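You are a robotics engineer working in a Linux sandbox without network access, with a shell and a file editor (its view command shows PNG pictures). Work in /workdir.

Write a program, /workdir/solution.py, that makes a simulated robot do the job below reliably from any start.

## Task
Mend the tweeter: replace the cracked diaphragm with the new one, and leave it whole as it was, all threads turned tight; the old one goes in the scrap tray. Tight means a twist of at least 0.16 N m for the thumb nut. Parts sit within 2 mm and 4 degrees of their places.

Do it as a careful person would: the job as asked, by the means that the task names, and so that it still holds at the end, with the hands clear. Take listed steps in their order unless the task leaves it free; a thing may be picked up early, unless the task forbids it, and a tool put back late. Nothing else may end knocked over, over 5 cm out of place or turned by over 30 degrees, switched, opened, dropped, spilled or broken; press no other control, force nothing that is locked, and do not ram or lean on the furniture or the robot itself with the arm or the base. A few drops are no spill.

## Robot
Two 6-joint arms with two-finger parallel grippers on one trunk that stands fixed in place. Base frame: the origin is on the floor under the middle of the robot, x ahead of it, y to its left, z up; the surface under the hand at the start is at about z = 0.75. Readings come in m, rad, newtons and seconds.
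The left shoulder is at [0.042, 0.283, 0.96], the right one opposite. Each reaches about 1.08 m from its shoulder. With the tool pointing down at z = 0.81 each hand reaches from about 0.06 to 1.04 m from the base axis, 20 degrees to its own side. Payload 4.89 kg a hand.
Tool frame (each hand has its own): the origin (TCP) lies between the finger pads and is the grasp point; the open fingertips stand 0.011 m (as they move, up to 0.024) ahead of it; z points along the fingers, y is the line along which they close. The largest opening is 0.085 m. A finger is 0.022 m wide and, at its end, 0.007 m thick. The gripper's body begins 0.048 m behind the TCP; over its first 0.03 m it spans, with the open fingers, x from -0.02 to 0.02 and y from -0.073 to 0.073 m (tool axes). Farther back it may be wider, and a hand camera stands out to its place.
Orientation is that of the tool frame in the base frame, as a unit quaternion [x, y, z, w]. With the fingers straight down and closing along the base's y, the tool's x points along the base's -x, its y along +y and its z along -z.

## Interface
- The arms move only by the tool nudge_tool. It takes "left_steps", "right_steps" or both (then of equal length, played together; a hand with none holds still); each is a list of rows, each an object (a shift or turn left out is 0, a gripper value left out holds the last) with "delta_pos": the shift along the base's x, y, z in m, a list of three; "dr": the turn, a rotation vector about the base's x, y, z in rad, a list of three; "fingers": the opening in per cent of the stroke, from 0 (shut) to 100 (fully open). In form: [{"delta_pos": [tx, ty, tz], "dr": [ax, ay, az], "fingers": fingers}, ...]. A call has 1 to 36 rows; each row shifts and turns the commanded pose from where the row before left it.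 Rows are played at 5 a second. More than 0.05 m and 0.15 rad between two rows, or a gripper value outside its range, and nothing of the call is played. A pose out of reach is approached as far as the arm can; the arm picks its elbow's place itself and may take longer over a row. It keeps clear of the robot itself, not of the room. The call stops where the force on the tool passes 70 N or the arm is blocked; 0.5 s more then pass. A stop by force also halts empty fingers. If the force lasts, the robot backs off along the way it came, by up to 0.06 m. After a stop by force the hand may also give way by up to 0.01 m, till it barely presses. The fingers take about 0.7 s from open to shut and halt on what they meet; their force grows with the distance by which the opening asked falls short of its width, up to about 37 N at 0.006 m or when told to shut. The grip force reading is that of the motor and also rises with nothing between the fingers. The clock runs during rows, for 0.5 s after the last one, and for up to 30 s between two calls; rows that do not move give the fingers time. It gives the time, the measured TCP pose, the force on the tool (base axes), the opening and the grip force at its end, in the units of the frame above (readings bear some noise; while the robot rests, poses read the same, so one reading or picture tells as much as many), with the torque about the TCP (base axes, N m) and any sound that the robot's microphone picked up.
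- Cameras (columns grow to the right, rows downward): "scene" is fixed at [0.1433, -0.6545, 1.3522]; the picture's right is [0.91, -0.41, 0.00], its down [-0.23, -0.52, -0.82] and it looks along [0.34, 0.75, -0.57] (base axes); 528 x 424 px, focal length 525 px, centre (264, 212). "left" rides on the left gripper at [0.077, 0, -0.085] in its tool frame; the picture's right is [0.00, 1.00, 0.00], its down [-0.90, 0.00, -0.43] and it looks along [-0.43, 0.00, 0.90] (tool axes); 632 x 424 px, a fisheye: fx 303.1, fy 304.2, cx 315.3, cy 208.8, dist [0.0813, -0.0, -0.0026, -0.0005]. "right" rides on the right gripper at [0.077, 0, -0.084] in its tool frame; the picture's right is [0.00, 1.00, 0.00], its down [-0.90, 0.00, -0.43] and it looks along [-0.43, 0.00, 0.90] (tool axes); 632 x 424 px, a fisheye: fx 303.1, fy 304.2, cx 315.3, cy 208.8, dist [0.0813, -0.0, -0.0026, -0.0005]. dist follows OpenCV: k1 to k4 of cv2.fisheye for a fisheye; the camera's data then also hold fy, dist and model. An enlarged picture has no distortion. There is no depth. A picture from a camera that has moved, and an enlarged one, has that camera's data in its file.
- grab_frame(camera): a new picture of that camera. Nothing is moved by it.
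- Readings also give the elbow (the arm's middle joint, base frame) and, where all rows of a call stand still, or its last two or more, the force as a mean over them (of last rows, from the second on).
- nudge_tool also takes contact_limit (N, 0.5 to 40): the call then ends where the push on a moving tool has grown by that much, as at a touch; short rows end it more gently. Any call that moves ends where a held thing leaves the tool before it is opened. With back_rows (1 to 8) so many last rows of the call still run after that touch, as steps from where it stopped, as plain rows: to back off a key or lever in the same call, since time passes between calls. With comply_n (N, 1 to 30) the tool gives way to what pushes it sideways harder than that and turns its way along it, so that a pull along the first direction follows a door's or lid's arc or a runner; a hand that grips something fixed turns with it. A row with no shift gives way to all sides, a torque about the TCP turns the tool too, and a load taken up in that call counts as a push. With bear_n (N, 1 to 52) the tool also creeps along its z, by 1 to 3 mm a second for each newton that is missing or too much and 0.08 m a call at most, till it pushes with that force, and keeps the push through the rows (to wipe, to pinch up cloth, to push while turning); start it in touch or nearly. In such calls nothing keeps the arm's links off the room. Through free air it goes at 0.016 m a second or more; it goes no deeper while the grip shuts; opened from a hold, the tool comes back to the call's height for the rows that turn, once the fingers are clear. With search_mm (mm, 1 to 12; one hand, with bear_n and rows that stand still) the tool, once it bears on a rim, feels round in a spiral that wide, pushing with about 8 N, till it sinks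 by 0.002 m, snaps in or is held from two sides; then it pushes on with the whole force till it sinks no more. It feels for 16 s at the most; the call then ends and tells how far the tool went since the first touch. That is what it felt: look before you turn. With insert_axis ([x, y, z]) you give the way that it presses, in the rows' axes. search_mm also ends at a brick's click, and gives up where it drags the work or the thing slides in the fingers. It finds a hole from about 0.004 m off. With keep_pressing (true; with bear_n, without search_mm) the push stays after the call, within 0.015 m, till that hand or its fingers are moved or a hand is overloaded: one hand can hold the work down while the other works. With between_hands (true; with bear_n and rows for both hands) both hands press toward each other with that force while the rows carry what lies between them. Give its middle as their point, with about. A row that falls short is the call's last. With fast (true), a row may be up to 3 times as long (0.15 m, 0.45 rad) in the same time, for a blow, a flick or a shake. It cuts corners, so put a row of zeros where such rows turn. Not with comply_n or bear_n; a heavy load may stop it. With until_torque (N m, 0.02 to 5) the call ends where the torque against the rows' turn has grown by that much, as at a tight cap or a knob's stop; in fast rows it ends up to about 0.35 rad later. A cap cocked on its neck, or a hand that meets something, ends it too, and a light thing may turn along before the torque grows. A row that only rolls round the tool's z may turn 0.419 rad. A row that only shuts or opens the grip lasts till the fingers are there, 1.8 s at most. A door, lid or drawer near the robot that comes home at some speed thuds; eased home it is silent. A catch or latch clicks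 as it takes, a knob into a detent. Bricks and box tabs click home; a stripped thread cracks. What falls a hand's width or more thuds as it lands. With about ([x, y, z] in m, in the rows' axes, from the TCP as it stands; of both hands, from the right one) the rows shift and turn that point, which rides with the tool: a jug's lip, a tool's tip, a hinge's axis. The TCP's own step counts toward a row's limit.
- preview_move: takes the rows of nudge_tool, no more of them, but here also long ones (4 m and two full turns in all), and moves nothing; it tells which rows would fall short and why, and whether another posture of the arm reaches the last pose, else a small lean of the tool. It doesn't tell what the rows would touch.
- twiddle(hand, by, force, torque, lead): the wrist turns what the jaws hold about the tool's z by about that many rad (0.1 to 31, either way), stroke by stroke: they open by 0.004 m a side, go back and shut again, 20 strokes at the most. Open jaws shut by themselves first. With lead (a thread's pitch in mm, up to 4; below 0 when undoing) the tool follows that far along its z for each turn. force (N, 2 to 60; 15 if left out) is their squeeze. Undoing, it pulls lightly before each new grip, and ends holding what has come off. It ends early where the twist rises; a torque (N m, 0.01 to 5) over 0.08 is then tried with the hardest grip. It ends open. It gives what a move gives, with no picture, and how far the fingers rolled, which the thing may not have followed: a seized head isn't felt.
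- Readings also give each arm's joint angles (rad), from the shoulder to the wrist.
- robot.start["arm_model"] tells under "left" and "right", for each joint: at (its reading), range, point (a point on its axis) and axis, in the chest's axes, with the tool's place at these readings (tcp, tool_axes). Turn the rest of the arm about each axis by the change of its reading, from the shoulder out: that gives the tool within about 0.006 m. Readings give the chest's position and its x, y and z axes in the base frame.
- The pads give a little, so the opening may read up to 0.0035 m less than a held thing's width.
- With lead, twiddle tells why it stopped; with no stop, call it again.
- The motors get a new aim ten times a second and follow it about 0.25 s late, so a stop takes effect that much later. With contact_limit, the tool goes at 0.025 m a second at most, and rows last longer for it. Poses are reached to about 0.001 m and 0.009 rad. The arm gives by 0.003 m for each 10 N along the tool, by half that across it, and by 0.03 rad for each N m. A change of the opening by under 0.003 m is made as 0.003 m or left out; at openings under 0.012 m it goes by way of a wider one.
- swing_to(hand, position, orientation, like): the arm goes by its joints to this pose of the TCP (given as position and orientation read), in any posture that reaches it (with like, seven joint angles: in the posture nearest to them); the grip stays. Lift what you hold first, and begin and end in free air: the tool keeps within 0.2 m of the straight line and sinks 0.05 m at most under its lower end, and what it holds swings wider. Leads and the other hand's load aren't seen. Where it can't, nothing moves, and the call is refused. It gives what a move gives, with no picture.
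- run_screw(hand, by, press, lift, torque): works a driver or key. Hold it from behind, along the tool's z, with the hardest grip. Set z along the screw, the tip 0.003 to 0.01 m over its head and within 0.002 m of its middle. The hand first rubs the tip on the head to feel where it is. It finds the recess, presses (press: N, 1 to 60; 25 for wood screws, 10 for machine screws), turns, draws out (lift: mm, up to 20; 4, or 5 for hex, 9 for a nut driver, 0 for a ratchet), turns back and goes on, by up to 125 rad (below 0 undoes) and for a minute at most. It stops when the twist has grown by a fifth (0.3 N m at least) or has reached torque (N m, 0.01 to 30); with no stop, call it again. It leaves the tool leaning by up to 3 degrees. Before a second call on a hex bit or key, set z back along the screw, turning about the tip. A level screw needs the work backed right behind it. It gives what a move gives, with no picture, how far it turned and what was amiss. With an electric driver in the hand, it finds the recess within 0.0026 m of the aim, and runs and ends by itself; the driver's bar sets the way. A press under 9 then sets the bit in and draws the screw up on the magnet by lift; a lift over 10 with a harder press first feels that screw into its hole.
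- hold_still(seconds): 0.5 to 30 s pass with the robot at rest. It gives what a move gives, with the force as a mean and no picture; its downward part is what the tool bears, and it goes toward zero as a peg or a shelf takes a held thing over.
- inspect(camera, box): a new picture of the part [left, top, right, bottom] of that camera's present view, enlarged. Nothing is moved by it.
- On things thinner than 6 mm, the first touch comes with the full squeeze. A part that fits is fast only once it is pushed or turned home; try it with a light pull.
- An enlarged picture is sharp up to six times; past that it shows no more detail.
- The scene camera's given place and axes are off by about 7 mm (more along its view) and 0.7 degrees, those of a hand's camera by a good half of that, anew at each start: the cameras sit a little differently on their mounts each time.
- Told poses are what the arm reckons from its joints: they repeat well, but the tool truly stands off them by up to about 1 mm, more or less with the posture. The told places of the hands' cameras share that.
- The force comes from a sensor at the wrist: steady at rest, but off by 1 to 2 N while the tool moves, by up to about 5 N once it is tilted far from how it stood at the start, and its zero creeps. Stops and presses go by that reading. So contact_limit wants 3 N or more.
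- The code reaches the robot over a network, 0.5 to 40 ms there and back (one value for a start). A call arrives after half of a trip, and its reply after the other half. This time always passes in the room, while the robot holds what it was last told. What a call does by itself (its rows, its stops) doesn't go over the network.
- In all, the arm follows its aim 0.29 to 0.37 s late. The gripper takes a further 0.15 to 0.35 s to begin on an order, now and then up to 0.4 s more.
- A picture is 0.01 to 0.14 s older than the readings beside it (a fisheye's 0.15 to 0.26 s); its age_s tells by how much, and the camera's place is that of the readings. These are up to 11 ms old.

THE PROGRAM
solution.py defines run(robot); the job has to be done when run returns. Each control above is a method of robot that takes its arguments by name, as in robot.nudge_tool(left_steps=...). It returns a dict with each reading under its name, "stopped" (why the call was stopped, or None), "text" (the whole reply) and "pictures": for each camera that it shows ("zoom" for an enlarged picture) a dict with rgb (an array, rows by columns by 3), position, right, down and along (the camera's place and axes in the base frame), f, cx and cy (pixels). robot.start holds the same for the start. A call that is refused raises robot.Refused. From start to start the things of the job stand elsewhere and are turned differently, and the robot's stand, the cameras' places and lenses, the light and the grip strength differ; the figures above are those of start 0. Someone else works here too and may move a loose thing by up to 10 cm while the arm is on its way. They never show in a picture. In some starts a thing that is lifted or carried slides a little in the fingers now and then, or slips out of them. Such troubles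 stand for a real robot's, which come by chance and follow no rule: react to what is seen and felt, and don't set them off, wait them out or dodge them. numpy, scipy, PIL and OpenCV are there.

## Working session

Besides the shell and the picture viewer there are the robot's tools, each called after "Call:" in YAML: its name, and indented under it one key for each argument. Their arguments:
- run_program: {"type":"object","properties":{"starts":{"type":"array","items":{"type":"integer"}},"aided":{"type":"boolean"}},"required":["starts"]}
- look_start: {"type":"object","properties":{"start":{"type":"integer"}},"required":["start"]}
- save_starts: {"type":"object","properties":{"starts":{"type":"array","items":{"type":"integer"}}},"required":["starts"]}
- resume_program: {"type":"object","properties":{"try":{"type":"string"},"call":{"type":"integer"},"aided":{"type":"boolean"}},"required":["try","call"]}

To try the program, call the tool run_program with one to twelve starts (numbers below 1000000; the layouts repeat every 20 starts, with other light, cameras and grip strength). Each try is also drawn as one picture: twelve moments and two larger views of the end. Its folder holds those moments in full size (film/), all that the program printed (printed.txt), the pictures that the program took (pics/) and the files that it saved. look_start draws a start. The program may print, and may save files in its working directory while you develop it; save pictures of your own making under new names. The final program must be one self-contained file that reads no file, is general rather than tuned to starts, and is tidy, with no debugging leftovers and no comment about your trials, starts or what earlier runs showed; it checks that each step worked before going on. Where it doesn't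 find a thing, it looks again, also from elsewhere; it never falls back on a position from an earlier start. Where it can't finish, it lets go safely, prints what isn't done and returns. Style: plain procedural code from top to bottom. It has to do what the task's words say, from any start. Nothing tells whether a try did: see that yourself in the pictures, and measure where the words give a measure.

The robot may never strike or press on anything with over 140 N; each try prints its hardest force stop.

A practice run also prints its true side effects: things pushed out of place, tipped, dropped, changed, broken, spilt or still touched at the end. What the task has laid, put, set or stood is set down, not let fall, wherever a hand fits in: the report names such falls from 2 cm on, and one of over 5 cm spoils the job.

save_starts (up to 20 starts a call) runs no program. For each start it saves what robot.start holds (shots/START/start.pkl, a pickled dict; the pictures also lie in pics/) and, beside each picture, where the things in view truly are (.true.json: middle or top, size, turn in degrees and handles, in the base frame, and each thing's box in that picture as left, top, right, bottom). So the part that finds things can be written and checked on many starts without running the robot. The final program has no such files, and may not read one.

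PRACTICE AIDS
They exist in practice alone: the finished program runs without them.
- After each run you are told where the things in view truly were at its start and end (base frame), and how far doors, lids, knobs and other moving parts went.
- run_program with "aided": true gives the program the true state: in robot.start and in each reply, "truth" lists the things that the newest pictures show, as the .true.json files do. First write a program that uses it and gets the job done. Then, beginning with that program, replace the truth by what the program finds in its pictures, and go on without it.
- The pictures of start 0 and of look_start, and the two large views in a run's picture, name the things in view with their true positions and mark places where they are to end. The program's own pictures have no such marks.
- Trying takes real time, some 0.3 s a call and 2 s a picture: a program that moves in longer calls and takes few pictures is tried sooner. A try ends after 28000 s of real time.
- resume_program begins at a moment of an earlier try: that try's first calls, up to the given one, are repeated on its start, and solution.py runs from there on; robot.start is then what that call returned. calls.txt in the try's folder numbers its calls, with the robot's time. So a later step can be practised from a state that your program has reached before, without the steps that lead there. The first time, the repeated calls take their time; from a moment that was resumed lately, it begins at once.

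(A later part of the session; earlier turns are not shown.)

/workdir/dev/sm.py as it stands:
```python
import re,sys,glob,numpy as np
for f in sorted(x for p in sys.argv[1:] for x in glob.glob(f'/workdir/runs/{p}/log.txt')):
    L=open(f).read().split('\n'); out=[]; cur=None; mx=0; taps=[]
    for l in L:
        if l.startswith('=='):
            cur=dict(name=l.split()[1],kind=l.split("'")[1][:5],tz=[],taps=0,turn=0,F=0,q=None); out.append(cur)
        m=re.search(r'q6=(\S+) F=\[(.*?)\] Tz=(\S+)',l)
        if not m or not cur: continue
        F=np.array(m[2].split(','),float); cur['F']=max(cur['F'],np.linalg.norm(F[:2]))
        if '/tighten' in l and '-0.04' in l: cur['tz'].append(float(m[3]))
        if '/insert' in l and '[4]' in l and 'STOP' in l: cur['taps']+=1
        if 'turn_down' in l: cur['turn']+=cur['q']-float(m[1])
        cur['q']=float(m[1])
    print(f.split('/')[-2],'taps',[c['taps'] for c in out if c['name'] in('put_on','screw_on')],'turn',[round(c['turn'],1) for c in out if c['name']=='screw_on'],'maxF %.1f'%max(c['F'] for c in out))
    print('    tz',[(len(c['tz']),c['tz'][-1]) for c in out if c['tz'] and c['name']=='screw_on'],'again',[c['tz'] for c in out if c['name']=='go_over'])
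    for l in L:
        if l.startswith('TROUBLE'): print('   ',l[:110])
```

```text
truly, at the end (base frame, m): new diaphragm middle [0.342, 0.13, 0.806], turned -75.0 degrees; spacer ring middle [0.341, 0.129, 0.815], turned -75.0 degrees; damping pad middle [0.34, 0.129, 0.824], turned -89.0 degrees; tweeter cover middle [0.341, 0.13, 0.822], turned -90.0 degrees; thumb nut middle [0.378, 0.13, 0.846], turned 161.0 degrees; thumb nut middle [0.323, 0.162, 0.846], turned 178.0 degrees; thumb nut middle [0.323, 0.098, 0.846], turned 179.0 degrees; cracked diaphragm middle [0.321, -0.116, 0.772], turned -90.0 degrees; scrap tray top [0.327, -0.115, 0.764], turned -90.0 degrees; tweeter magnet middle [0.341, 0.13, 0.804], turned -90.0 degrees; repair work board middle [0.342, 0.13, 0.758], turned -90.0 degrees; tweeter leaflet middle [0.56, 0.037, 0.881], turned -90.0 degrees; scrap tray middle [0.327, -0.115, 0.772], turned -90.0 degrees; wad of receipts middle [0.38, -0.67, 0.754], turned -76.0 degrees; letter middle [0.568, -0.35, 0.752], turned -178.0 degrees; letter middle [0.568, -0.35, 0.751], turned 180.0 degrees
truly, parts that move: heavy stapler lever turns from 0 (shut) to 32 (open) degrees: -0 at the start, -0 to -0 on the way, -0 at the end; adding machine seven key slides from 0 (shut) to 3 (open) mm: -0 at the start, -0 to -0 on the way, -0 at the end; adding machine eight key slides from 0 (shut) to 3 (open) mm: -0 at the start, -0 to -0 on the way, -0 at the end; adding machine nine key slides from 0 (shut) to 3 (open) mm: -0 at the start, -0 to -0 on the way, -0 at the end; adding machine clear key slides from 0 (shut) to 3 (open) mm: -0 at the start, -0 to -0 on the way, -0 at the end; hole punch lever turns from 0 (shut) to 34 (open) degrees: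 -0 at the start, -0 to -0 on the way, -0 at the end; adding machine power key slides from 0 (shut) to 3 (open) mm: -0 at the start, -0 to -0 on the way, -0 at the end
fit the new diaphragm: the fingers met something on the way down
The tweeter is mended.
t 1110.4 floor 0.7596 mount [-0.0012 -0.0018 -0.0028 -0.0042  0.0021  0.0008]

start 31: the program ran to its end; ended at 1112 s after 730 calls; force stops 0; side effects: none; picture: runs/019_start31/film.png
truly, at the start (base frame, m): new diaphragm middle [0.387, 0.002, 0.768], turned -90.0 degrees; tweeter cover middle [0.342, 0.13, 0.822], turned -90.0 degrees; thumb nut middle [0.379, 0.13, 0.846], turned -90.0 degrees; thumb nut middle [0.324, 0.162, 0.846], turned -90.0 degrees; thumb nut middle [0.324, 0.098, 0.846], turned -90.0 degrees; scrap tray top [0.327, -0.115, 0.764], turned -90.0 degrees; tweeter leaflet middle [0.551, -0.018, 0.881], turned -93.0 degrees; heavy stapler lever middle [0.787, 0.335, 0.954], turned to -0.0 degrees (shut 0.0, open 32.0); adding machine zero key middle [0.679, -0.101, 0.781], slid to -0.0 (shut 0.0, open 0.003); adding machine two key middle [0.706, -0.101, 0.787], slid to -0.0 (shut 0.0, open 0.003); adding machine total key middle [0.679, -0.129, 0.781], slid to -0.0 (shut 0.0, open 0.003); adding machine three key middle [0.706, -0.129, 0.787], slid to -0.0 (shut 0.0, open 0.003); adding machine one key middle [0.706, -0.073, 0.787], slid to -0.0 (shut 0.0, open 0.003); adding machine five key middle [0.733, -0.101, 0.793], slid to -0.0 (shut 0.0, open 0.003); adding machine six key middle [0.733, -0.129, 0.793], slid to -0.0 (shut 0.0, open 0.003); adding machine plus key middle [0.706, -0.157, 0.787], slid to -0.0 (shut 0.0, open 0.003)
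truly, at the end (base frame, m): new diaphragm middle [0.342, 0.129, 0.806], turned -91.0 degrees; spacer ring middle [0.341, 0.128, 0.815], turned -91.0 degrees; damping pad middle [0.341, 0.128, 0.824], turned -89.0 degrees; tweeter cover middle [0.342, 0.128, 0.822], turned -90.0 degrees; thumb nut middle [0.379, 0.128, 0.846], turned -137.0 degrees; thumb nut middle [0.323, 0.161, 0.846], turned 178.0 degrees; thumb nut middle [0.323, 0.097, 0.846], turned 163.0 degrees; cracked diaphragm middle [0.317, -0.116, 0.772], turned -90.0 degrees; scrap tray top [0.327, -0.116, 0.764], turned -90.0 degrees; tweeter magnet middle [0.342, 0.129, 0.804], turned -90.0 degrees; repair work board middle [0.342, 0.129, 0.758], turned -90.0 degrees; tweeter leaflet middle [0.551, -0.018, 0.881], turned -93.0 degrees; scrap tray middle [0.327, -0.116, 0.772], turned -90.0 degrees; wad of receipts middle [0.38, -0.67, 0.754], turned -76.0 degrees; letter middle [0.568, -0.35, 0.752], turned -178.0 degrees; letter middle [0.568, -0.35, 0.751], turned 180.0 degrees
truly, parts that move: heavy stapler lever turns from 0 (shut) to 32 (open) degrees: -0 at the start, -0 to -0 on the way, -0 at the end; adding machine zero key slides from 0 (shut) to 3 (open) mm: -0 at the start, -0 to -0 on the way, -0 at the end; adding machine two key slides from 0 (shut) to 3 (open) mm: -0 at the start, -0 to -0 on the way, -0 at the end; adding machine total key slides from 0 (shut) to 3 (open) mm: -0 at the start, -0 to -0 on the way, -0 at the end; adding machine three key slides from 0 (shut) to 3 (open) mm: -0 at the start, -0 to -0 on the way, -0 at the end; adding machine one key slides from 0 (shut) to 3 (open) mm: -0 at the start, -0 to -0 on the way, -0 at the end; adding machine five key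 slides from 0 (shut) to 3 (open) mm: -0 at the start, -0 to -0 on the way, -0 at the end; adding machine six key slides from 0 (shut) to 3 (open) mm: -0 at the start, -0 to -0 on the way, -0 at the end
fit the pad: the fingers did not close on it
The tweeter is mended.
t 1112.1 floor 0.7599 mount [-0.0016  0.0034 -0.0005  0.0016 -0.0004  0.0015]

start 32: the program ran to its end; ended at 1093 s after 710 calls; force stops 0; side effects: none; picture: runs/019_start32/film.png
truly, at the start (base frame, m): new diaphragm middle [0.387, -0.098, 0.768], turned -90.0 degrees; tweeter cover middle [0.342, 0.03, 0.822], turned -90.0 degrees; thumb nut middle [0.379, 0.03, 0.846], turned -90.0 degrees; thumb nut middle [0.324, 0.062, 0.846], turned -90.0 degrees; thumb nut middle [0.323, -0.002, 0.846], turned -90.0 degrees; scrap tray top [0.327, -0.215, 0.764], turned -90.0 degrees; tweeter leaflet middle [0.559, -0.072, 0.881], turned -89.0 degrees; heavy stapler lever middle [0.787, 0.235, 0.954], turned to -0.0 degrees (shut 0.0, open 32.0); adding machine total key middle [0.679, -0.229, 0.781], slid to -0.0 (shut 0.0, open 0.003); paper roll middle [0.525, 0.205, 0.778], turned 180.0 degrees; adding machine zero key middle [0.679, -0.201, 0.781], slid to -0.0 (shut 0.0, open 0.003); adding machine three key middle [0.706, -0.229, 0.787], slid to -0.0 (shut 0.0, open 0.003); adding machine plus key middle [0.706, -0.257, 0.787], slid to -0.0 (shut 0.0, open 0.003); adding machine two key middle [0.706, -0.201, 0.787], slid to -0.0 (shut 0.0, open 0.003); adding machine one key middle [0.706, -0.173, 0.787], slid to -0.0 (shut 0.0, open 0.003); adding machine six key middle [0.733, -0.229, 0.793], slid to -0.0 (shut 0.0, open 0.003)
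truly, at the end (base frame, m): new diaphragm middle [0.343, 0.029, 0.806], turned -91.0 degrees; damping pad middle [0.342, 0.03, 0.824], turned -90.0 degrees; tweeter cover middle [0.343, 0.03, 0.822], turned -91.0 degrees; thumb nut middle [0.379, 0.029, 0.846], turned 175.0 degrees; thumb nut middle [0.324, 0.062, 0.846], turned 162.0 degrees; thumb nut middle [0.323, -0.002, 0.846], turned 177.0 degrees; cracked diaphragm middle [0.321, -0.215, 0.772], turned -89.0 degrees; scrap tray top [0.327, -0.215, 0.764], turned -90.0 degrees; tweeter magnet middle [0.342, 0.03, 0.804], turned -91.0 degrees; repair work board middle [0.342, 0.03, 0.758], turned -90.0 degrees; tweeter leaflet middle [0.559, -0.072, 0.881], turned -89.0 degrees; letter middle [0.568, -0.45, 0.752], turned -178.0 degrees; letter middle [0.568, -0.45, 0.751], turned 180.0 degrees; scrap tray middle [0.327, -0.215, 0.772], turned -90.0 degrees; paper roll middle [0.525, 0.205, 0.778], turned 180.0 degrees
truly, parts that move: heavy stapler lever turns from 0 (shut) to 32 (open) degrees: -0 at the start, -0 to -0 on the way, -0 at the end; adding machine total key slides from 0 (shut) to 3 (open) mm: -0 at the start, -0 to -0 on the way, -0 at the end; adding machine zero key slides from 0 (shut) to 3 (open) mm: -0 at the start, -0 to -0 on the way, -0 at the end; adding machine three key slides from 0 (shut) to 3 (open) mm: -0 at the start, -0 to -0 on the way, -0 at the end; adding machine plus key slides from 0 (shut) to 3 (open) mm: -0 at the start, -0 to -0 on the way, -0 at the end; adding machine two key slides from 0 (shut) to 3 (open) mm: -0 at the start, -0 to -0 on the way, -0 at the end; adding machine one key slides from 0 (shut) to 3 (open) mm: -0 at the start, -0 to -0 on the way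, -0 at the end; adding machine six key slides from 0 (shut) to 3 (open) mm: -0 at the start, -0 to -0 on the way, -0 at the end
The tweeter is mended.
t 1093.4 floor 0.7596 mount [ 0.0003 -0.0016  0.0028  0.0013 -0.0007  0.0006]

start 33: the program ran to its end; ended at 1166 s after 752 calls; force stops 0; side effects: none; picture: runs/019_start33/film.png
truly, at the start (base frame, m): new diaphragm middle [0.387, 0.002, 0.768], turned -90.0 degrees; tweeter cover middle [0.342, 0.13, 0.822], turned -90.0 degrees; thumb nut middle [0.379, 0.13, 0.846], turned -90.0 degrees; thumb nut middle [0.324, 0.162, 0.846], turned -90.0 degrees; thumb nut middle [0.324, 0.098, 0.846], turned -90.0 degrees; scrap tray top [0.327, -0.115, 0.764], turned -90.0 degrees; heavy stapler lever middle [0.787, 0.335, 0.954], turned to -0.0 degrees (shut 0.0, open 32.0); tweeter leaflet middle [0.563, -0.005, 0.881], turned -89.0 degrees; label printer print key middle [0.763, 0.595, 0.836], slid to -0.0 (shut 0.0, open 0.003); pencil middle [0.59, 0.475, 0.753], turned -90.0 degrees; adding machine zero key middle [0.679, -0.101, 0.781], slid to -0.0 (shut 0.0, open 0.003); adding machine total key middle [0.679, -0.129, 0.781], slid to -0.0 (shut 0.0, open 0.003); pencil middle [0.59, 0.499, 0.753], turned -90.0 degrees; adding machine two key middle [0.706, -0.101, 0.787], slid to -0.0 (shut 0.0, open 0.003); adding machine one key middle [0.706, -0.073, 0.787], slid to -0.0 (shut 0.0, open 0.003); pencil middle [0.59, 0.523, 0.753], turned -90.0 degrees
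truly, at the end (base frame, m): new diaphragm middle [0.343, 0.129, 0.806], turned -91.0 degrees; spacer ring middle [0.342, 0.129, 0.815], turned -104.0 degrees; damping pad middle [0.342, 0.129, 0.824], turned -91.0 degrees; tweeter cover middle [0.342, 0.129, 0.822], turned -89.0 degrees; thumb nut middle [0.379, 0.129, 0.846], turned 164.0 degrees; thumb nut middle [0.324, 0.162, 0.846], turned 178.0 degrees; thumb nut middle [0.324, 0.098, 0.846], turned 176.0 degrees; cracked diaphragm middle [0.321, -0.116, 0.772], turned -90.0 degrees; scrap tray top [0.327, -0.115, 0.764], turned -90.0 degrees; tweeter magnet middle [0.342, 0.129, 0.804], turned -91.0 degrees; repair work board middle [0.342, 0.13, 0.758], turned -90.0 degrees; tweeter leaflet middle [0.563, -0.005, 0.881], turned -89.0 degrees; scrap tray middle [0.327, -0.115, 0.772], turned -90.0 degrees; wad of receipts middle [0.38, -0.67, 0.754], turned -76.0 degrees; letter middle [0.568, -0.35, 0.752], turned -178.0 degrees; letter middle [0.568, -0.35, 0.751], turned 180.0 degrees
truly, parts that move: heavy stapler lever turns from 0 (shut) to 32 (open) degrees: -0 at the start, -0 to -0 on the way, -0 at the end; label printer print key slides from 0 (shut) to 3 (open) mm: -0 at the start, -0 to -0 on the way, -0 at the end; adding machine zero key slides from 0 (shut) to 3 (open) mm: -0 at the start, -0 to -0 on the way, -0 at the end; adding machine total key slides from 0 (shut) to 3 (open) mm: -0 at the start, -0 to -0 on the way, -0 at the end; adding machine two key slides from 0 (shut) to 3 (open) mm: -0 at the start, -0 to -0 on the way, -0 at the end; adding machine one key slides from 0 (shut) to 3 (open) mm: -0 at the start, -0 to -0 on the way, -0 at the end; adding machine three key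 slides from 0 (shut) to 3 (open) mm: -0 at the start, -0 to -0 on the way, -0 at the end; adding machine plus key slides from 0 (shut) to 3 (open) mm: -0 at the start, -0 to -0 on the way, -0 at the end
fit the cover: the cover is not where it was
The tweeter is mended.
t 1166.0 floor 0.7599 mount [-0.0012  0.0029  0.0131 -0.0091 -0.0024 -0.0049]

start 34: the program ran to its end; ended at 653 s after 458 calls; force stops 0; side effects: none; picture: runs/019_start34/film.png
truly, at the start (base frame, m): new diaphragm middle [0.387, 0.002, 0.768], turned -90.0 degrees; tweeter cover middle [0.342, 0.13, 0.822], turned -90.0 degrees; thumb nut middle [0.379, 0.13, 0.846], turned -90.0 degrees; thumb nut middle [0.324, 0.162, 0.846], turned -90.0 degrees; thumb nut middle [0.324, 0.098, 0.846], turned -90.0 degrees; scrap tray top [0.327, -0.115, 0.764], turned -90.0 degrees; tweeter leaflet middle [0.548, 0.011, 0.881], turned -90.0 degrees; paper roll middle [0.525, 0.305, 0.778], turned 180.0 degrees; adding machine zero key middle [0.679, -0.101, 0.781], slid to -0.0 (shut 0.0, open 0.003); adding machine total key middle [0.679, -0.129, 0.781], slid to -0.0 (shut 0.0, open 0.003); adding machine two key middle [0.706, -0.101, 0.787], slid to -0.0 (shut 0.0, open 0.003); adding machine three key middle [0.706, -0.129, 0.787], slid to -0.0 (shut 0.0, open 0.003); adding machine one key middle [0.706, -0.073, 0.787], slid to -0.0 (shut 0.0, open 0.003); adding machine five key middle [0.733, -0.101, 0.793], slid to -0.0 (shut 0.0, open 0.003); adding machine four key middle [0.733, -0.073, 0.793], slid to -0.0 (shut 0.0, open 0.003); heavy stapler lever middle [0.787, 0.335, 0.954], turned to -0.0 degrees (shut 0.0, open 32.0)
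truly, at the end (base frame, m): new diaphragm middle [0.343, 0.13, 0.806], turned -90.0 degrees; spacer ring middle [0.289, 0.417, 0.767], turned -94.0 degrees; damping pad middle [0.41, 0.382, 0.766], turned -90.0 degrees; tweeter cover middle [0.341, 0.28, 0.784], turned -90.0 degrees; thumb nut middle [0.323, 0.016, 0.77], turned -158.0 degrees; thumb nut middle [0.278, -0.014, 0.77], turned -158.0 degrees; thumb nut middle [0.274, 0.04, 0.77], turned -158.0 degrees; cracked diaphragm middle [0.324, -0.115, 0.772], turned -90.0 degrees; scrap tray top [0.327, -0.115, 0.764], turned -90.0 degrees; staple strip middle [0.53, 0.39, 0.755], turned -90.0 degrees; paper roll middle [0.525, 0.305, 0.778], turned 180.0 degrees; tweeter magnet middle [0.342, 0.13, 0.804], turned -90.0 degrees; repair work board middle [0.342, 0.13, 0.758], turned -90.0 degrees; pencil middle [0.59, 0.475, 0.753], turned -90.0 degrees; pencil middle [0.59, 0.499, 0.753], turned -90.0 degrees; pencil middle [0.59, 0.523, 0.753], turned -90.0 degrees
truly, parts that move: adding machine zero key slides from 0 (shut) to 3 (open) mm: -0 at the start, -0 to -0 on the way, -0 at the end; adding machine total key slides from 0 (shut) to 3 (open) mm: -0 at the start, -0 to -0 on the way, -0 at the end; adding machine two key slides from 0 (shut) to 3 (open) mm: -0 at the start, -0 to -0 on the way, -0 at the end; adding machine three key slides from 0 (shut) to 3 (open) mm: -0 at the start, -0 to -0 on the way, -0 at the end; adding machine one key slides from 0 (shut) to 3 (open) mm: -0 at the start, -0 to -0 on the way, -0 at the end; adding machine five key slides from 0 (shut) to 3 (open) mm: -0 at the start, -0 to -0 on the way, -0 at the end; adding machine four key slides from 0 (shut) to 3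 (open) mm: -0 at the start, -0 to -0 on the way, -0 at the end; heavy stapler lever turns from 0 (shut) to 32 (open) degrees: -0 at the start, -0 to -0 on the way, -0 at the end
fit the ring: the fingers did not close on it
fit the ring: the fingers did not close on it
fit the ring: the fingers did not close on it
fit the ring: the fingers did not close on it
fit the ring: the fingers did not close on it
fit the ring: the fingers did not close on it
Stopped: could not fit the ring. Not done: fit the ring; fit the pad; fit the cover; screw on nut 1; screw on nut 2; screw on nut 3; make sure that nut 1 is tight; make sure that nut 2 is tight; make sure that nut 3 is tight
t 653.1 floor 0.7596 mount [ 0.0023 -0.0034  0.0015 -0.007   0.0061 -0.0014]

start 36: the program ran to its end; ended at 1144 s after 736 calls; force stops 0; side effects: none; picture: runs/019_start36/film.png
truly, at the start (base frame, m): new diaphragm middle [0.437, 0.102, 0.768], turned -90.0 degrees; tweeter cover middle [0.392, 0.23, 0.822], turned -90.0 degrees; thumb nut middle [0.429, 0.23, 0.846], turned -90.0 degrees; thumb nut middle [0.374, 0.262, 0.846], turned -90.0 degrees; thumb nut middle [0.374, 0.198, 0.846], turned -90.0 degrees; scrap tray top [0.377, -0.015, 0.764], turned -90.0 degrees; tweeter leaflet middle [0.606, 0.148, 0.881], turned -90.0 degrees; paper roll middle [0.575, 0.405, 0.778], turned 180.0 degrees; staple strip middle [0.58, 0.49, 0.755], turned -90.0 degrees; heavy stapler lever middle [0.837, 0.435, 0.954], turned to -0.0 degrees (shut 0.0, open 32.0); adding machine total key middle [0.729, -0.029, 0.781], slid to -0.0 (shut 0.0, open 0.003); pencil middle [0.64, 0.575, 0.753], turned -90.0 degrees; pencil middle [0.64, 0.599, 0.753], turned -90.0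 degrees; adding machine three key middle [0.756, -0.029, 0.787], slid to -0.0 (shut 0.0, open 0.003); adding machine plus key middle [0.756, -0.057, 0.787], slid to -0.0 (shut 0.0, open 0.003); pencil middle [0.64, 0.623, 0.753], turned -90.0 degrees
truly, at the end (base frame, m): new diaphragm middle [0.394, 0.231, 0.806], turned -91.0 degrees; spacer ring middle [0.393, 0.23, 0.815], turned -90.0 degrees; tweeter cover middle [0.395, 0.23, 0.822], turned -91.0 degrees; thumb nut middle [0.431, 0.23, 0.846], turned 114.0 degrees; thumb nut middle [0.376, 0.263, 0.846], turned 131.0 degrees; thumb nut middle [0.375, 0.199, 0.846], turned 178.0 degrees; cracked diaphragm middle [0.371, -0.015, 0.772], turned -90.0 degrees; scrap tray top [0.378, -0.015, 0.764], turned -90.0 degrees; tweeter magnet middle [0.394, 0.231, 0.804], turned -91.0 degrees; repair work board middle [0.393, 0.23, 0.758], turned -90.0 degrees; tweeter leaflet middle [0.606, 0.148, 0.881], turned -90.0 degrees; wad of receipts middle [0.43, -0.57, 0.754], turned -76.0 degrees; tax form middle [0.335, -0.62, 0.756], its own corners [[0.171, -0.56, 0.735], [0.236, -0.766, 0.751], [0.501, -0.68, 0.758], [0.434, -0.474, 0.758]], 100% lying open; scrap tray middle [0.378, -0.015, 0.772], turned -90.0 degrees; paper roll middle [0.575, 0.405, 0.778], turned 180.0 degrees
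truly, parts that move: heavy stapler lever turns from 0 (shut) to 32 (open) degrees: -0 at the start, -0 to -0 on the way, -0 at the end; adding machine total key slides from 0 (shut) to 3 (open) mm: -0 at the start, -0 to -0 on the way, -0 at the end; adding machine three key slides from 0 (shut) to 3 (open) mm: -0 at the start, -0 to -0 on the way, -0 at the end; adding machine plus key slides from 0 (shut) to 3 (open) mm: -0 at the start, -0 to -0 on the way, -0 at the end; adding machine six key slides from 0 (shut) to 3 (open) mm: -0 at the start, -0 to -0 on the way, -0 at the end; adding machine minus key slides from 0 (shut) to 3 (open) mm: -0 at the start, -0 to -0 on the way, -0 at the end; adding machine clear key slides from 0 (shut) to 3 (open) mm: -0 at the start, -0 to -0 on the way, -0 at the end
The tweeter is mended.
t 1144.1 floor 0.7596 mount [ 0.0001  0.0007 -0.0021  0.0013  0.0031 -0.0052]

start 37: the program ran to its end; ended at 1114 s after 693 calls; force stops 0; side effects: none; picture: runs/019_start37/film.png
truly, at the start (base frame, m): new diaphragm middle [0.487, -0.048, 0.768], turned -90.0 degrees; tweeter cover middle [0.442, 0.08, 0.822], turned -90.0 degrees; thumb nut middle [0.479, 0.08, 0.846], turned -90.0 degrees; thumb nut middle [0.424, 0.112, 0.846], turned -90.0 degrees; thumb nut middle [0.424, 0.048, 0.846], turned -90.0 degrees; scrap tray top [0.427, -0.165, 0.764], turned -90.0 degrees; scrap tray middle [0.427, -0.165, 0.772], turned -90.0 degrees; heavy stapler lever middle [0.887, 0.285, 0.954], turned to -0.0 degrees (shut 0.0, open 32.0); paper roll middle [0.625, 0.255, 0.778], turned 180.0 degrees; tweeter leaflet middle [0.661, -0.002, 0.881], turned -91.0 degrees; staple strip middle [0.63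, 0.34, 0.755], turned -90.0 degrees; pencil middle [0.69, 0.425, 0.753], turned -90.0 degrees; pencil middle [0.69, 0.449, 0.753], turned -90.0 degrees; pencil middle [0.69, 0.473, 0.753], turned -90.0 degrees; letter middle [0.668, -0.4, 0.752], turned -178.0 degrees; letter middle [0.668, -0.4, 0.751], turned 180.0 degrees
truly, at the end (base frame, m): new diaphragm middle [0.441, 0.079, 0.806], turned -90.0 degrees; spacer ring middle [0.44, 0.079, 0.815], turned -90.0 degrees; damping pad middle [0.44, 0.079, 0.824], turned -90.0 degrees; tweeter cover middle [0.441, 0.079, 0.822], turned -90.0 degrees; thumb nut middle [0.478, 0.079, 0.846], turned 177.0 degrees; thumb nut middle [0.422, 0.111, 0.846], turned 178.0 degrees; thumb nut middle [0.422, 0.047, 0.846], turned 175.0 degrees; cracked diaphragm middle [0.42, -0.166, 0.772], turned -89.0 degrees; scrap tray top [0.426, -0.166, 0.764], turned -90.0 degrees; tweeter magnet middle [0.441, 0.079, 0.804], turned -91.0 degrees; repair work board middle [0.442, 0.079, 0.758], turned -90.0 degrees; tweeter leaflet middle [0.661, -0.002, 0.881], turned -91.0 degrees; scrap tray middle [0.426, -0.166, 0.772], turned -90.0 degrees; wad of receipts middle [0.48, -0.72, 0.754], turned -76.0 degrees; paper roll middle [0.625, 0.255, 0.778], turned 180.0 degrees; letter middle [0.668, -0.4, 0.752], turned -178.0 degrees
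truly, parts that move: heavy stapler lever turns from 0 (shut) to 32 (open) degrees: -0 at the start, -0 to -0 on the way, -0 at the end; adding machine total key slides from 0 (shut) to 3 (open) mm: -0 at the start, -0 to -0 on the way, -0 at the end; label printer print key slides from 0 (shut) to 3 (open) mm: -0 at the start, -0 to -0 on the way, -0 at the end; adding machine three key slides from 0 (shut) to 3 (open) mm: -0 at the start, -0 to -0 on the way, -0 at the end; adding machine plus key slides from 0 (shut) to 3 (open) mm: -0 at the start, -0 to -0 on the way, -0 at the end; adding machine six key slides from 0 (shut) to 3 (open) mm: -0 at the start, -0 to -0 on the way, -0 at the end; adding machine minus key slides from 0 (shut) to 3 (open) mm: -0 at the start, -0 to -0 on the way, -0 at the end
The tweeter is mended.
t 1113.6 floor 0.7592 mount [-0.0006  0.0005 -0.0043 -0.0002 -0.0006  0.0004]

start 38: the program ran to its end; ended at 1272 s after 850 calls; force stops 0; side effects: none; picture: runs/019_start38/film.png
truly, at the start (base frame, m): new diaphragm middle [0.487, 0.102, 0.768], turned -90.0 degrees; tweeter cover middle [0.442, 0.23, 0.822], turned -90.0 degrees; thumb nut middle [0.479, 0.23, 0.846], turned -90.0 degrees; thumb nut middle [0.424, 0.262, 0.846], turned -90.0 degrees; thumb nut middle [0.424, 0.198, 0.846], turned -90.0 degrees; scrap tray top [0.427, -0.015, 0.764], turned -90.0 degrees; tweeter leaflet middle [0.658, 0.133, 0.881], turned -92.0 degrees; staple strip middle [0.63, 0.49, 0.755], turned -90.0 degrees; scrap tray middle [0.427, -0.015, 0.772], turned -90.0 degrees; paper roll middle [0.625, 0.405, 0.778], turned 180.0 degrees; pencil middle [0.69, 0.575, 0.753], turned -90.0 degrees; pencil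 middle [0.69, 0.599, 0.753], turned -90.0 degrees; pencil middle [0.69, 0.623, 0.753], turned -90.0 degrees; pencil middle [0.69, 0.647, 0.753], turned -90.0 degrees; label cassette middle [0.67, 0.72, 0.774], turned -90.0 degrees; tweeter magnet middle [0.442, 0.23, 0.804], turned -90.0 degrees
truly, at the end (base frame, m): new diaphragm middle [0.442, 0.23, 0.806], turned -89.0 degrees; spacer ring middle [0.441, 0.231, 0.815], turned -90.0 degrees; damping pad middle [0.442, 0.23, 0.824], turned -89.0 degrees; tweeter cover middle [0.442, 0.23, 0.822], turned -91.0 degrees; thumb nut middle [0.478, 0.23, 0.846], turned 131.0 degrees; thumb nut middle [0.423, 0.263, 0.846], turned 131.0 degrees; thumb nut middle [0.422, 0.199, 0.846], turned 175.0 degrees; cracked diaphragm middle [0.42, -0.016, 0.772], turned -90.0 degrees; scrap tray top [0.427, -0.015, 0.764], turned -90.0 degrees; tweeter magnet middle [0.441, 0.23, 0.804], turned -90.0 degrees; repair work board middle [0.442, 0.23, 0.758], turned -90.0 degrees; tweeter leaflet middle [0.658, 0.133, 0.881], turned -92.0 degrees; wad of receipts middle [0.48, -0.57, 0.754], turned -76.0 degrees; tax form middle [0.385, -0.62, 0.756], its own corners [[0.221, -0.56, 0.735], [0.286, -0.766, 0.751], [0.551, -0.68, 0.758], [0.484, -0.474, 0.758]], 100% lying open; scrap tray middle [0.427, -0.015, 0.772], turned -90.0 degrees; paper roll middle [0.625, 0.405, 0.778], turned 180.0 degrees
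truly, parts that move: heavy stapler lever turns from 0 (shut) to 32 (open) degrees: -0 at the start, -0 to -0 on the way, -0 at the end; hole punch chad tray slides from 0 (shut) to 120 (open) mm: 0 at the start, 0 to 0 on the way, 0 at the end; hole punch lever turns from 0 (shut) to 34 (open) degrees: -0 at the start, -0 to -0 on the way, -0 at the end
fit the new diaphragm: it does not go into its place
fit the pad: it is not seen sitting in its place
The tweeter is mended.
t 1272.0 floor 0.7598 mount [ 0.0027  0.0018 -0.0065 -0.0088 -0.0121 -0.0043]

start 40: the program ran to its end; ended at 1125 s after 756 calls; force stops 0; side effects: none; picture: runs/019_start40/film.png
truly, at the start (base frame, m): new diaphragm middle [0.487, -0.098, 0.768], turned -90.0 degrees; tweeter cover middle [0.442, 0.03, 0.822], turned -90.0 degrees; thumb nut middle [0.479, 0.03, 0.846], turned -90.0 degrees; thumb nut middle [0.424, 0.062, 0.846], turned -90.0 degrees; thumb nut middle [0.423, -0.002, 0.846], turned -90.0 degrees; scrap tray top [0.427, -0.215, 0.764], turned -90.0 degrees; paper roll middle [0.625, 0.205, 0.778], turned 180.0 degrees; scrap tray middle [0.427, -0.215, 0.772], turned -90.0 degrees; tweeter magnet middle [0.442, 0.03, 0.804], turned -90.0 degrees; tweeter leaflet middle [0.65, -0.06, 0.881], turned -90.0 degrees; staple strip middle [0.63, 0.29, 0.755], turned -90.0 degrees; heavy stapler lever middle [0.887, 0.235, 0.954], turned to -0.0 degrees (shut 0.0, open 32.0); repair work board middle [0.442, 0.03, 0.758], turned -90.0 degrees; letter middle [0.668, -0.45, 0.752], turned -178.0 degrees; letter middle [0.668, -0.45, 0.751], turned 180.0 degrees; pencil middle [0.69, 0.375, 0.753], turned -90.0 degrees
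truly, at the end (base frame, m): new diaphragm middle [0.443, 0.029, 0.806], turned -90.0 degrees; spacer ring middle [0.442, 0.03, 0.815], turned -91.0 degrees; damping pad middle [0.442, 0.03, 0.824], turned -91.0 degrees; tweeter cover middle [0.442, 0.03, 0.822], turned -91.0 degrees; thumb nut middle [0.479, 0.029, 0.846], turned 161.0 degrees; thumb nut middle [0.424, 0.062, 0.846], turned 175.0 degrees; thumb nut middle [0.423, -0.002, 0.846], turned 176.0 degrees; cracked diaphragm middle [0.421, -0.214, 0.772], turned -90.0 degrees; scrap tray top [0.427, -0.215, 0.764], turned -90.0 degrees; tweeter magnet middle [0.442, 0.03, 0.804], turned -91.0 degrees; tweeter leaflet middle [0.65, -0.06, 0.881], turned -90.0 degrees; repair work board middle [0.442, 0.03, 0.758], turned -90.0 degrees; scrap tray middle [0.427, -0.215, 0.772], turned -90.0 degrees; letter middle [0.668, -0.45, 0.752], turned -178.0 degrees; letter middle [0.668, -0.45, 0.751], turned 180.0 degrees; paper roll middle [0.625, 0.205, 0.778], turned 180.0 degrees
truly, parts that move: heavy stapler lever turns from 0 (shut) to 32 (open) degrees: -0 at the start, -0 to -0 on the way, -0 at the end; adding machine zero key slides from 0 (shut) to 3 (open) mm: -0 at the start, -0 to -0 on the way, -0 at the end; adding machine one key slides from 0 (shut) to 3 (open) mm: -0 at the start, -0 to -0 on the way, -0 at the end; adding machine total key slides from 0 (shut) to 3 (open) mm: -0 at the start, -0 to -0 on the way, -0 at the end; adding machine two key slides from 0 (shut) to 3 (open) mm: -0 at the start, -0 to -0 on the way, -0 at the end; adding machine three key slides from 0 (shut) to 3 (open) mm: -0 at the start, -0 to -0 on the way, -0 at the end; adding machine plus key slides from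 0 (shut) to 3 (open) mm: -0 at the start, -0 to -0 on the way, -0 at the end
fit the cover: the cover is not where it was
The tweeter is mended.
t 1125.4 floor 0.7591 mount [ 0.      0.0026  0.0023 -0.0008  0.003   0.0009]
```

```bash
cd /workdir; python3 dev/sm.py '019*' | cut -c1-220; for s in 26 29 30 31; do echo "=== $s"; grep -n -B7 -A0 "^TROUBLE" runs/019_start$s/log.txt | cut -c1-260; done
```

```text
019_start26 taps [1, 7, 1, 1, 1, 1, 1] turn [39.2, 38.8, 39.1] maxF 4.2
    tz [(7, 0.28), (12, -0.04), (7, 0.31)] again [[-0.08, 0.09, 0.24, 0.31], [0.21, 0.18, 0.12, 0.12, 0.08, 0.03, -0.01, -0.04, -0.12, 0.03, 0.19, 0.3], [0.28]]
    TROUBLE in take_off/set_down it slipped out of the fingers
019_start29 taps [0, 1, 1, 1, 4, 1, 1, 1] turn [38.6, 39.1, 39.0] maxF 4.4
    tz [(8, 0.29), (6, 0.29), (18, 0.34)] again [[0.1, 0.07, 0.04, 0.01, -0.05, -0.07, 0.12, 0.27, 0.32], [0.31, 0.0], [0.38, 0.0]]
    TROUBLE in put_on/fetch/reach_for the fingers met something on the way down
019_start30 taps [0, 1, 1, 1, 1, 1, 1, 1] turn [38.6, 39.1, 39.0] maxF 3.5
    tz [(8, 0.32), (9, 0.33), (5, 0.3)] again [[0.11, 0.06, 0.05, 0.02, -0.08, -0.01, 0.17, 0.29], [0.28], [0.32, 0.01]]
    TROUBLE in put_on/fetch/reach_for the fingers met something on the way down
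019_start31 taps [1, 1, 0, 1, 1, 1, 1, 1] turn [38.4, 39.1, 38.7] maxF 5.1
    tz [(6, 0.32), (7, 0.3), (4, 0.38)] again [[0.36], [0.33, 0.02], [-0.03, 0.02, 0.19, 0.34]]
    TROUBLE in put_on/fetch/squeeze the fingers did not close on it
019_start32 taps [1, 1, 1, 1, 1, 1, 1] turn [38.9, 39.2, 38.8] maxF 1.8
    tz [(16, 0.28), (6, 0.29), (13, 0.26)] again [[0.31, -0.01], [0.01, 0.15, 0.29], [0.28, 0.0]]
019_start33 taps [1, 1, 1, 0, 1, 1, 1, 1] turn [38.6, 39.1, 39.0] maxF 3.2
    tz [(6, 0.27), (8, 0.27), (17, 0.27)] again [[-0.02, -0.04, -0.13, -0.01, 0.12, 0.23, 0.27], [0.3, -0.02], [0.25, -0.02]]
    TROUBLE in put_on/fetch/reach_for/look_from_above the cover is not where it was
019_start34 taps [1, 0, 0, 0, 0, 0, 0] turn [] maxF 3.9
    tz [] again []
    TROUBLE in put_on/fetch/squeeze the fingers did not close on it
    TROUBLE in put_on/fetch/squeeze the fingers did not close on it
    TROUBLE in put_on/fetch/squeeze the fingers did not close on it
    TROUBLE in put_on/fetch/squeeze the fingers did not close on it
    TROUBLE in put_on/fetch/squeeze the fingers did not close on it
    TROUBLE in put_on/fetch/squeeze the fingers did not close on it
019_start35 taps [1, 1, 1, 1, 1, 1, 1, 1] turn [38.4, 38.1, 38.8] maxF 4.0
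    tz [(7, 0.28), (14, 0.27), (10, 0.28)] again [[-0.05, 0.04, 0.18, 0.27, 0.27, 0.37], [0.27, 0.34], [0.18, 0.16, 0.14, 0.1, 0.07, 0.03, -0.01, -0.05, 0.08, 0.21, 0.31]]
    TROUBLE in put_on/check_seated it is not seen sitting in its place
019_start36 taps [1, 1, 1, 1, 1, 1, 1] turn [38.8, 38.7, 39.3] maxF 5.3
    tz [(14, 0.3), (10, 0.34), (7, 0.3)] again [[0.26, 0.35], [0.23, 0.15, 0.12, 0.09, 0.07, 0.02, -0.03, -0.06, 0.09, 0.26, 0.3], [0.01, -0.01, -0.04, 0.13, 0.29]]
019_start37 taps [1, 1, 1, 1, 1, 1, 1] turn [39.1, 39.1, 39.0] maxF 4.3
    tz [(7, 0.27), (6, 0.26), (18, 0.28)] again [[0.31], [0.29, -0.03], [0.35]]
019_start38 taps [12, 1, 1, 1, 1, 1, 1, 1, 1] turn [38.6, 38.7, 39.4] maxF 13.3
    tz [(8, 0.28), (9, 0.3), (7, 0.35)] again [[0.1, 0.07, 0.02, -0.02, -0.04, -0.08, 0.12, 0.2, 0.32], [0.15, 0.11, 0.08, 0.04, 0.0, -0.05, -0.11, 0.05, 0.21, 0.25, 0.37], [0.04, 0.0, -0.02, -0.1, 0.01, 0.18, 0.32]]
    TROUBLE in put_on/insert it does not go into its place
    TROUBLE in put_on/check_seated it is not seen sitting in its place
019_start40 taps [1, 1, 1, 0, 1, 1, 1, 1] turn [39.2, 38.9, 39.0] maxF 4.4
    tz [(11, 0.31), (19, 0.38), (16, 0.31)] again [[0.03, -0.01, -0.08, 0.03, 0.2, 0.34], [0.39, 0.02], [0.33, 0.04]]
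    TROUBLE in put_on/fetch/reach_for/look_from_above the cover is not where it was
=== 26
314-  set_down/carry         t=443.8 d=[  3.9 269.6  -0.4] w=[ 0.004  0.004 -0.006]   -> p=[0.3453 0.4496 0.8914] q6=-0.583 F=[-0.4, -0.2, -0.4] Tz=-0.01 gap=0.0499 g=20.0  
315-  take_off/set_down      t=444.9 d=[  0.    0.  -57.8] w=[0. 0. 0.]   -> p=[0.3457 0.4504 0.8338] q6=-0.585 F=[-0.1, -0.2, -0.1] Tz=0.0 gap=0.0499 g=19.8  
316-  set_down/hold_over     t=445.9 d=[0. 0. 0.] w=[0. 0. 0.]   -> p=[0.3455 0.4503 0.8337] q6=-0.585 F=[-0.2, -0.5, -0.3] Tz=0.0 gap=0.0499 g=19.9  
317-   pic 30 inspect
318-   see ring pic 30 0.14s  | q=0.92 [0.3456 0.4507 0.8097] [ 0.  -0.   0.3] col=[4.48 0.79] err=[ 0.6  0.7 -0.3] yaw=0.0 tilt=0
319-  set_down/hold_over     t=447.0 d=[ 0.3 -0.6  0. ] w=[0. 0. 0.]   -> p=[0.3461 0.4494 0.8339] q6=-0.581 F=[-0.4, -0.3, 0.0] Tz=-0.01 gap=0.0499 g=20.0  
320-  take_off/set_down      t=448.8 d=[  0.    0.  -42.2] w=[0. 0. 0.]  [4] -> p=[0.3463 0.4494 0.8061] q6=-0.588 F=[-0.3, -0.4, 0.0] Tz=0.0 gap=0.0455 g=0.0 STOP stopped in row 7 (left hand): the held thing left the tool; the commanded pose is now the measur
321:TROUBLE in take_off/set_down it slipped out of the fingers
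=== 29
328-   see magnet pic 34 0.21s  | q=0.85 [0.3431 0.13   0.7599] [0.  0.  0.3] col=[56.49  0.11] err=[ 0.1  0.  -0.1] yaw=0.0 tilt=0
329-  reach_for/look_from_above t=483.8 d=[  45.6 -128.2   -0.5] w=[0.    0.002 0.   ]   -> p=[0.3877 0.0014 0.9193] q6=0.651 F=[0.3, 1.3, 0.8] Tz=0.01 gap=0.0612 g=0.1  
330-   pic 35 inspect
331-   see new diaphragm pic 35 0.04s  | q=0.98 [0.3875 0.0018 0.7599] [0. 0. 0.] col=[19.93  0.88 49.72  0.11] err=[ 0.5 -0.2 -0.1] yaw=0.0 tilt=0
332-  reach_for/release      t=484.8 d=[0. 0. 0.] w=[0 0 0] [61.0]  -> p=[0.3877 0.0015 0.9193] q6=0.651 F=[0.3, 1.3, 0.8] Tz=0.0 gap=0.0612 g=0.0  
333-  fetch/reach_for        t=485.7 d=[-0.2  0.3  0.6] w=[0.    0.002 0.   ]   -> p=[0.3875 0.0016 0.9202] q6=0.651 F=[0.8, 1.3, 0.6] Tz=0.01 gap=0.0612 g=0.1  
334-  fetch/reach_for        t=491.8 d=[   0.     0.  -137.3] w=[0. 0. 0.]  [5] -> p=[0.3881 0.0016 0.7951] q6=0.653 F=[0.2, 0.2, 2.2] Tz=0.02 gap=0.0612 g=0.0 STOP stopped in row 28 (left hand): the force on the tool changed by as much as was asked; the comma
335:TROUBLE in put_on/fetch/reach_for the fingers met something on the way down
=== 30
368-   see magnet pic 39 0.33s  | q=0.85 [0.3419 0.1299 0.7596] [0.  0.  0.5] col=[36.57  0.21] err=[-0.1 -0.1 -0.4] yaw=0.0 tilt=0
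369-  reach_for/look_from_above t=476.3 d=[  45.1 -128.5   -0.6] w=[0.    0.004 0.   ]   -> p=[0.387  0.0013 0.9194] q6=0.653 F=[0.1, -0.5, 0.1] Tz=0.02 gap=0.0612 g=0.0  
370-   pic 40 inspect
371-   see new diaphragm pic 40 0.02s  | q=0.95 [0.3867 0.0018 0.7596] [0. 0. 0.] col=[19.65  0.89 34.94  0.19] err=[-0.3 -0.2 -0.4] yaw=0.0 tilt=0
372-  reach_for/release      t=477.1 d=[0. 0. 0.] w=[0 0 0] [61.0]  -> p=[0.3869 0.0013 0.9193] q6=0.653 F=[-0.1, -0.2, 0.1] Tz=0.02 gap=0.0612 g=0.0  
373-  fetch/reach_for        t=478.0 d=[-0.2  0.5  0.3] w=[0.    0.004 0.   ]   -> p=[0.3869 0.0013 0.9192] q6=0.654 F=[0.4, -0.9, 0.5] Tz=0.03 gap=0.0612 g=0.0  
374-  fetch/reach_for        t=484.1 d=[   0.     0.  -136.6] w=[0. 0. 0.]  [5] -> p=[0.387  0.0015 0.7936] q6=0.654 F=[0.6, -0.5, 2.1] Tz=0.03 gap=0.0612 g=0.1 STOP stopped in row 28 (left hand): the force on the tool changed by as much as was asked; the comm
375:TROUBLE in put_on/fetch/reach_for the fingers met something on the way down
=== 31
412-  reach_for/release      t=547.9 d=[0. 0. 0.] w=[0 0 0] [53.0]  -> p=[0.4113 0.3797 0.9198] q6=-0.274 F=[0.3, 0.0, 0.7] Tz=0.02 gap=0.0532 g=0.2  
413-  fetch/reach_for        t=548.8 d=[ 0.9 -0.2  0.1] w=[-0.006 -0.002  0.004]   -> p=[0.4127 0.3797 0.9197] q6=-0.271 F=[-0.1, 0.3, 0.3] Tz=0.01 gap=0.0532 g=0.1  
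414-  fetch/reach_for        t=554.8 d=[   0.     0.  -131.8] w=[0. 0. 0.]  [5] -> p=[0.4129 0.3799 0.7884] q6=-0.271 F=[0.7, 0.6, 0.6] Tz=0.02 gap=0.0532 g=0.1  
415-  reach_for/align        t=555.6 d=[-0.4 -0.2  0. ] w=[0. 0. 0.]   -> p=[0.4129 0.3799 0.7885] q6=-0.271 F=[0.7, 0.4, 0.9] Tz=0.03 gap=0.0532 g=0.1  
416-  reach_for/align        t=556.5 d=[-0.4 -0.2  0. ] w=[0. 0. 0.]   -> p=[0.4119 0.379  0.7883] q6=-0.269 F=[1.2, 0.6, 1.1] Tz=0.01 gap=0.0532 g=0.1  
417-  fetch/squeeze          t=557.5 d=[0. 0. 0.] w=[0 0 0] [38.0]  -> p=[0.4119 0.379  0.7883] q6=-0.269 F=[0.6, 0.9, 0.8] Tz=0.01 gap=0.0384 g=0.1  
418-  squeeze/release        t=558.8 d=[0. 0. 0.] w=[0 0 0] [53.0]  -> p=[0.4119 0.379  0.7883] q6=-0.269 F=[0.6, 0.5, 1.0] Tz=0.02 gap=0.0532 g=0.2  
419:TROUBLE in put_on/fetch/squeeze the fingers did not close on it
```

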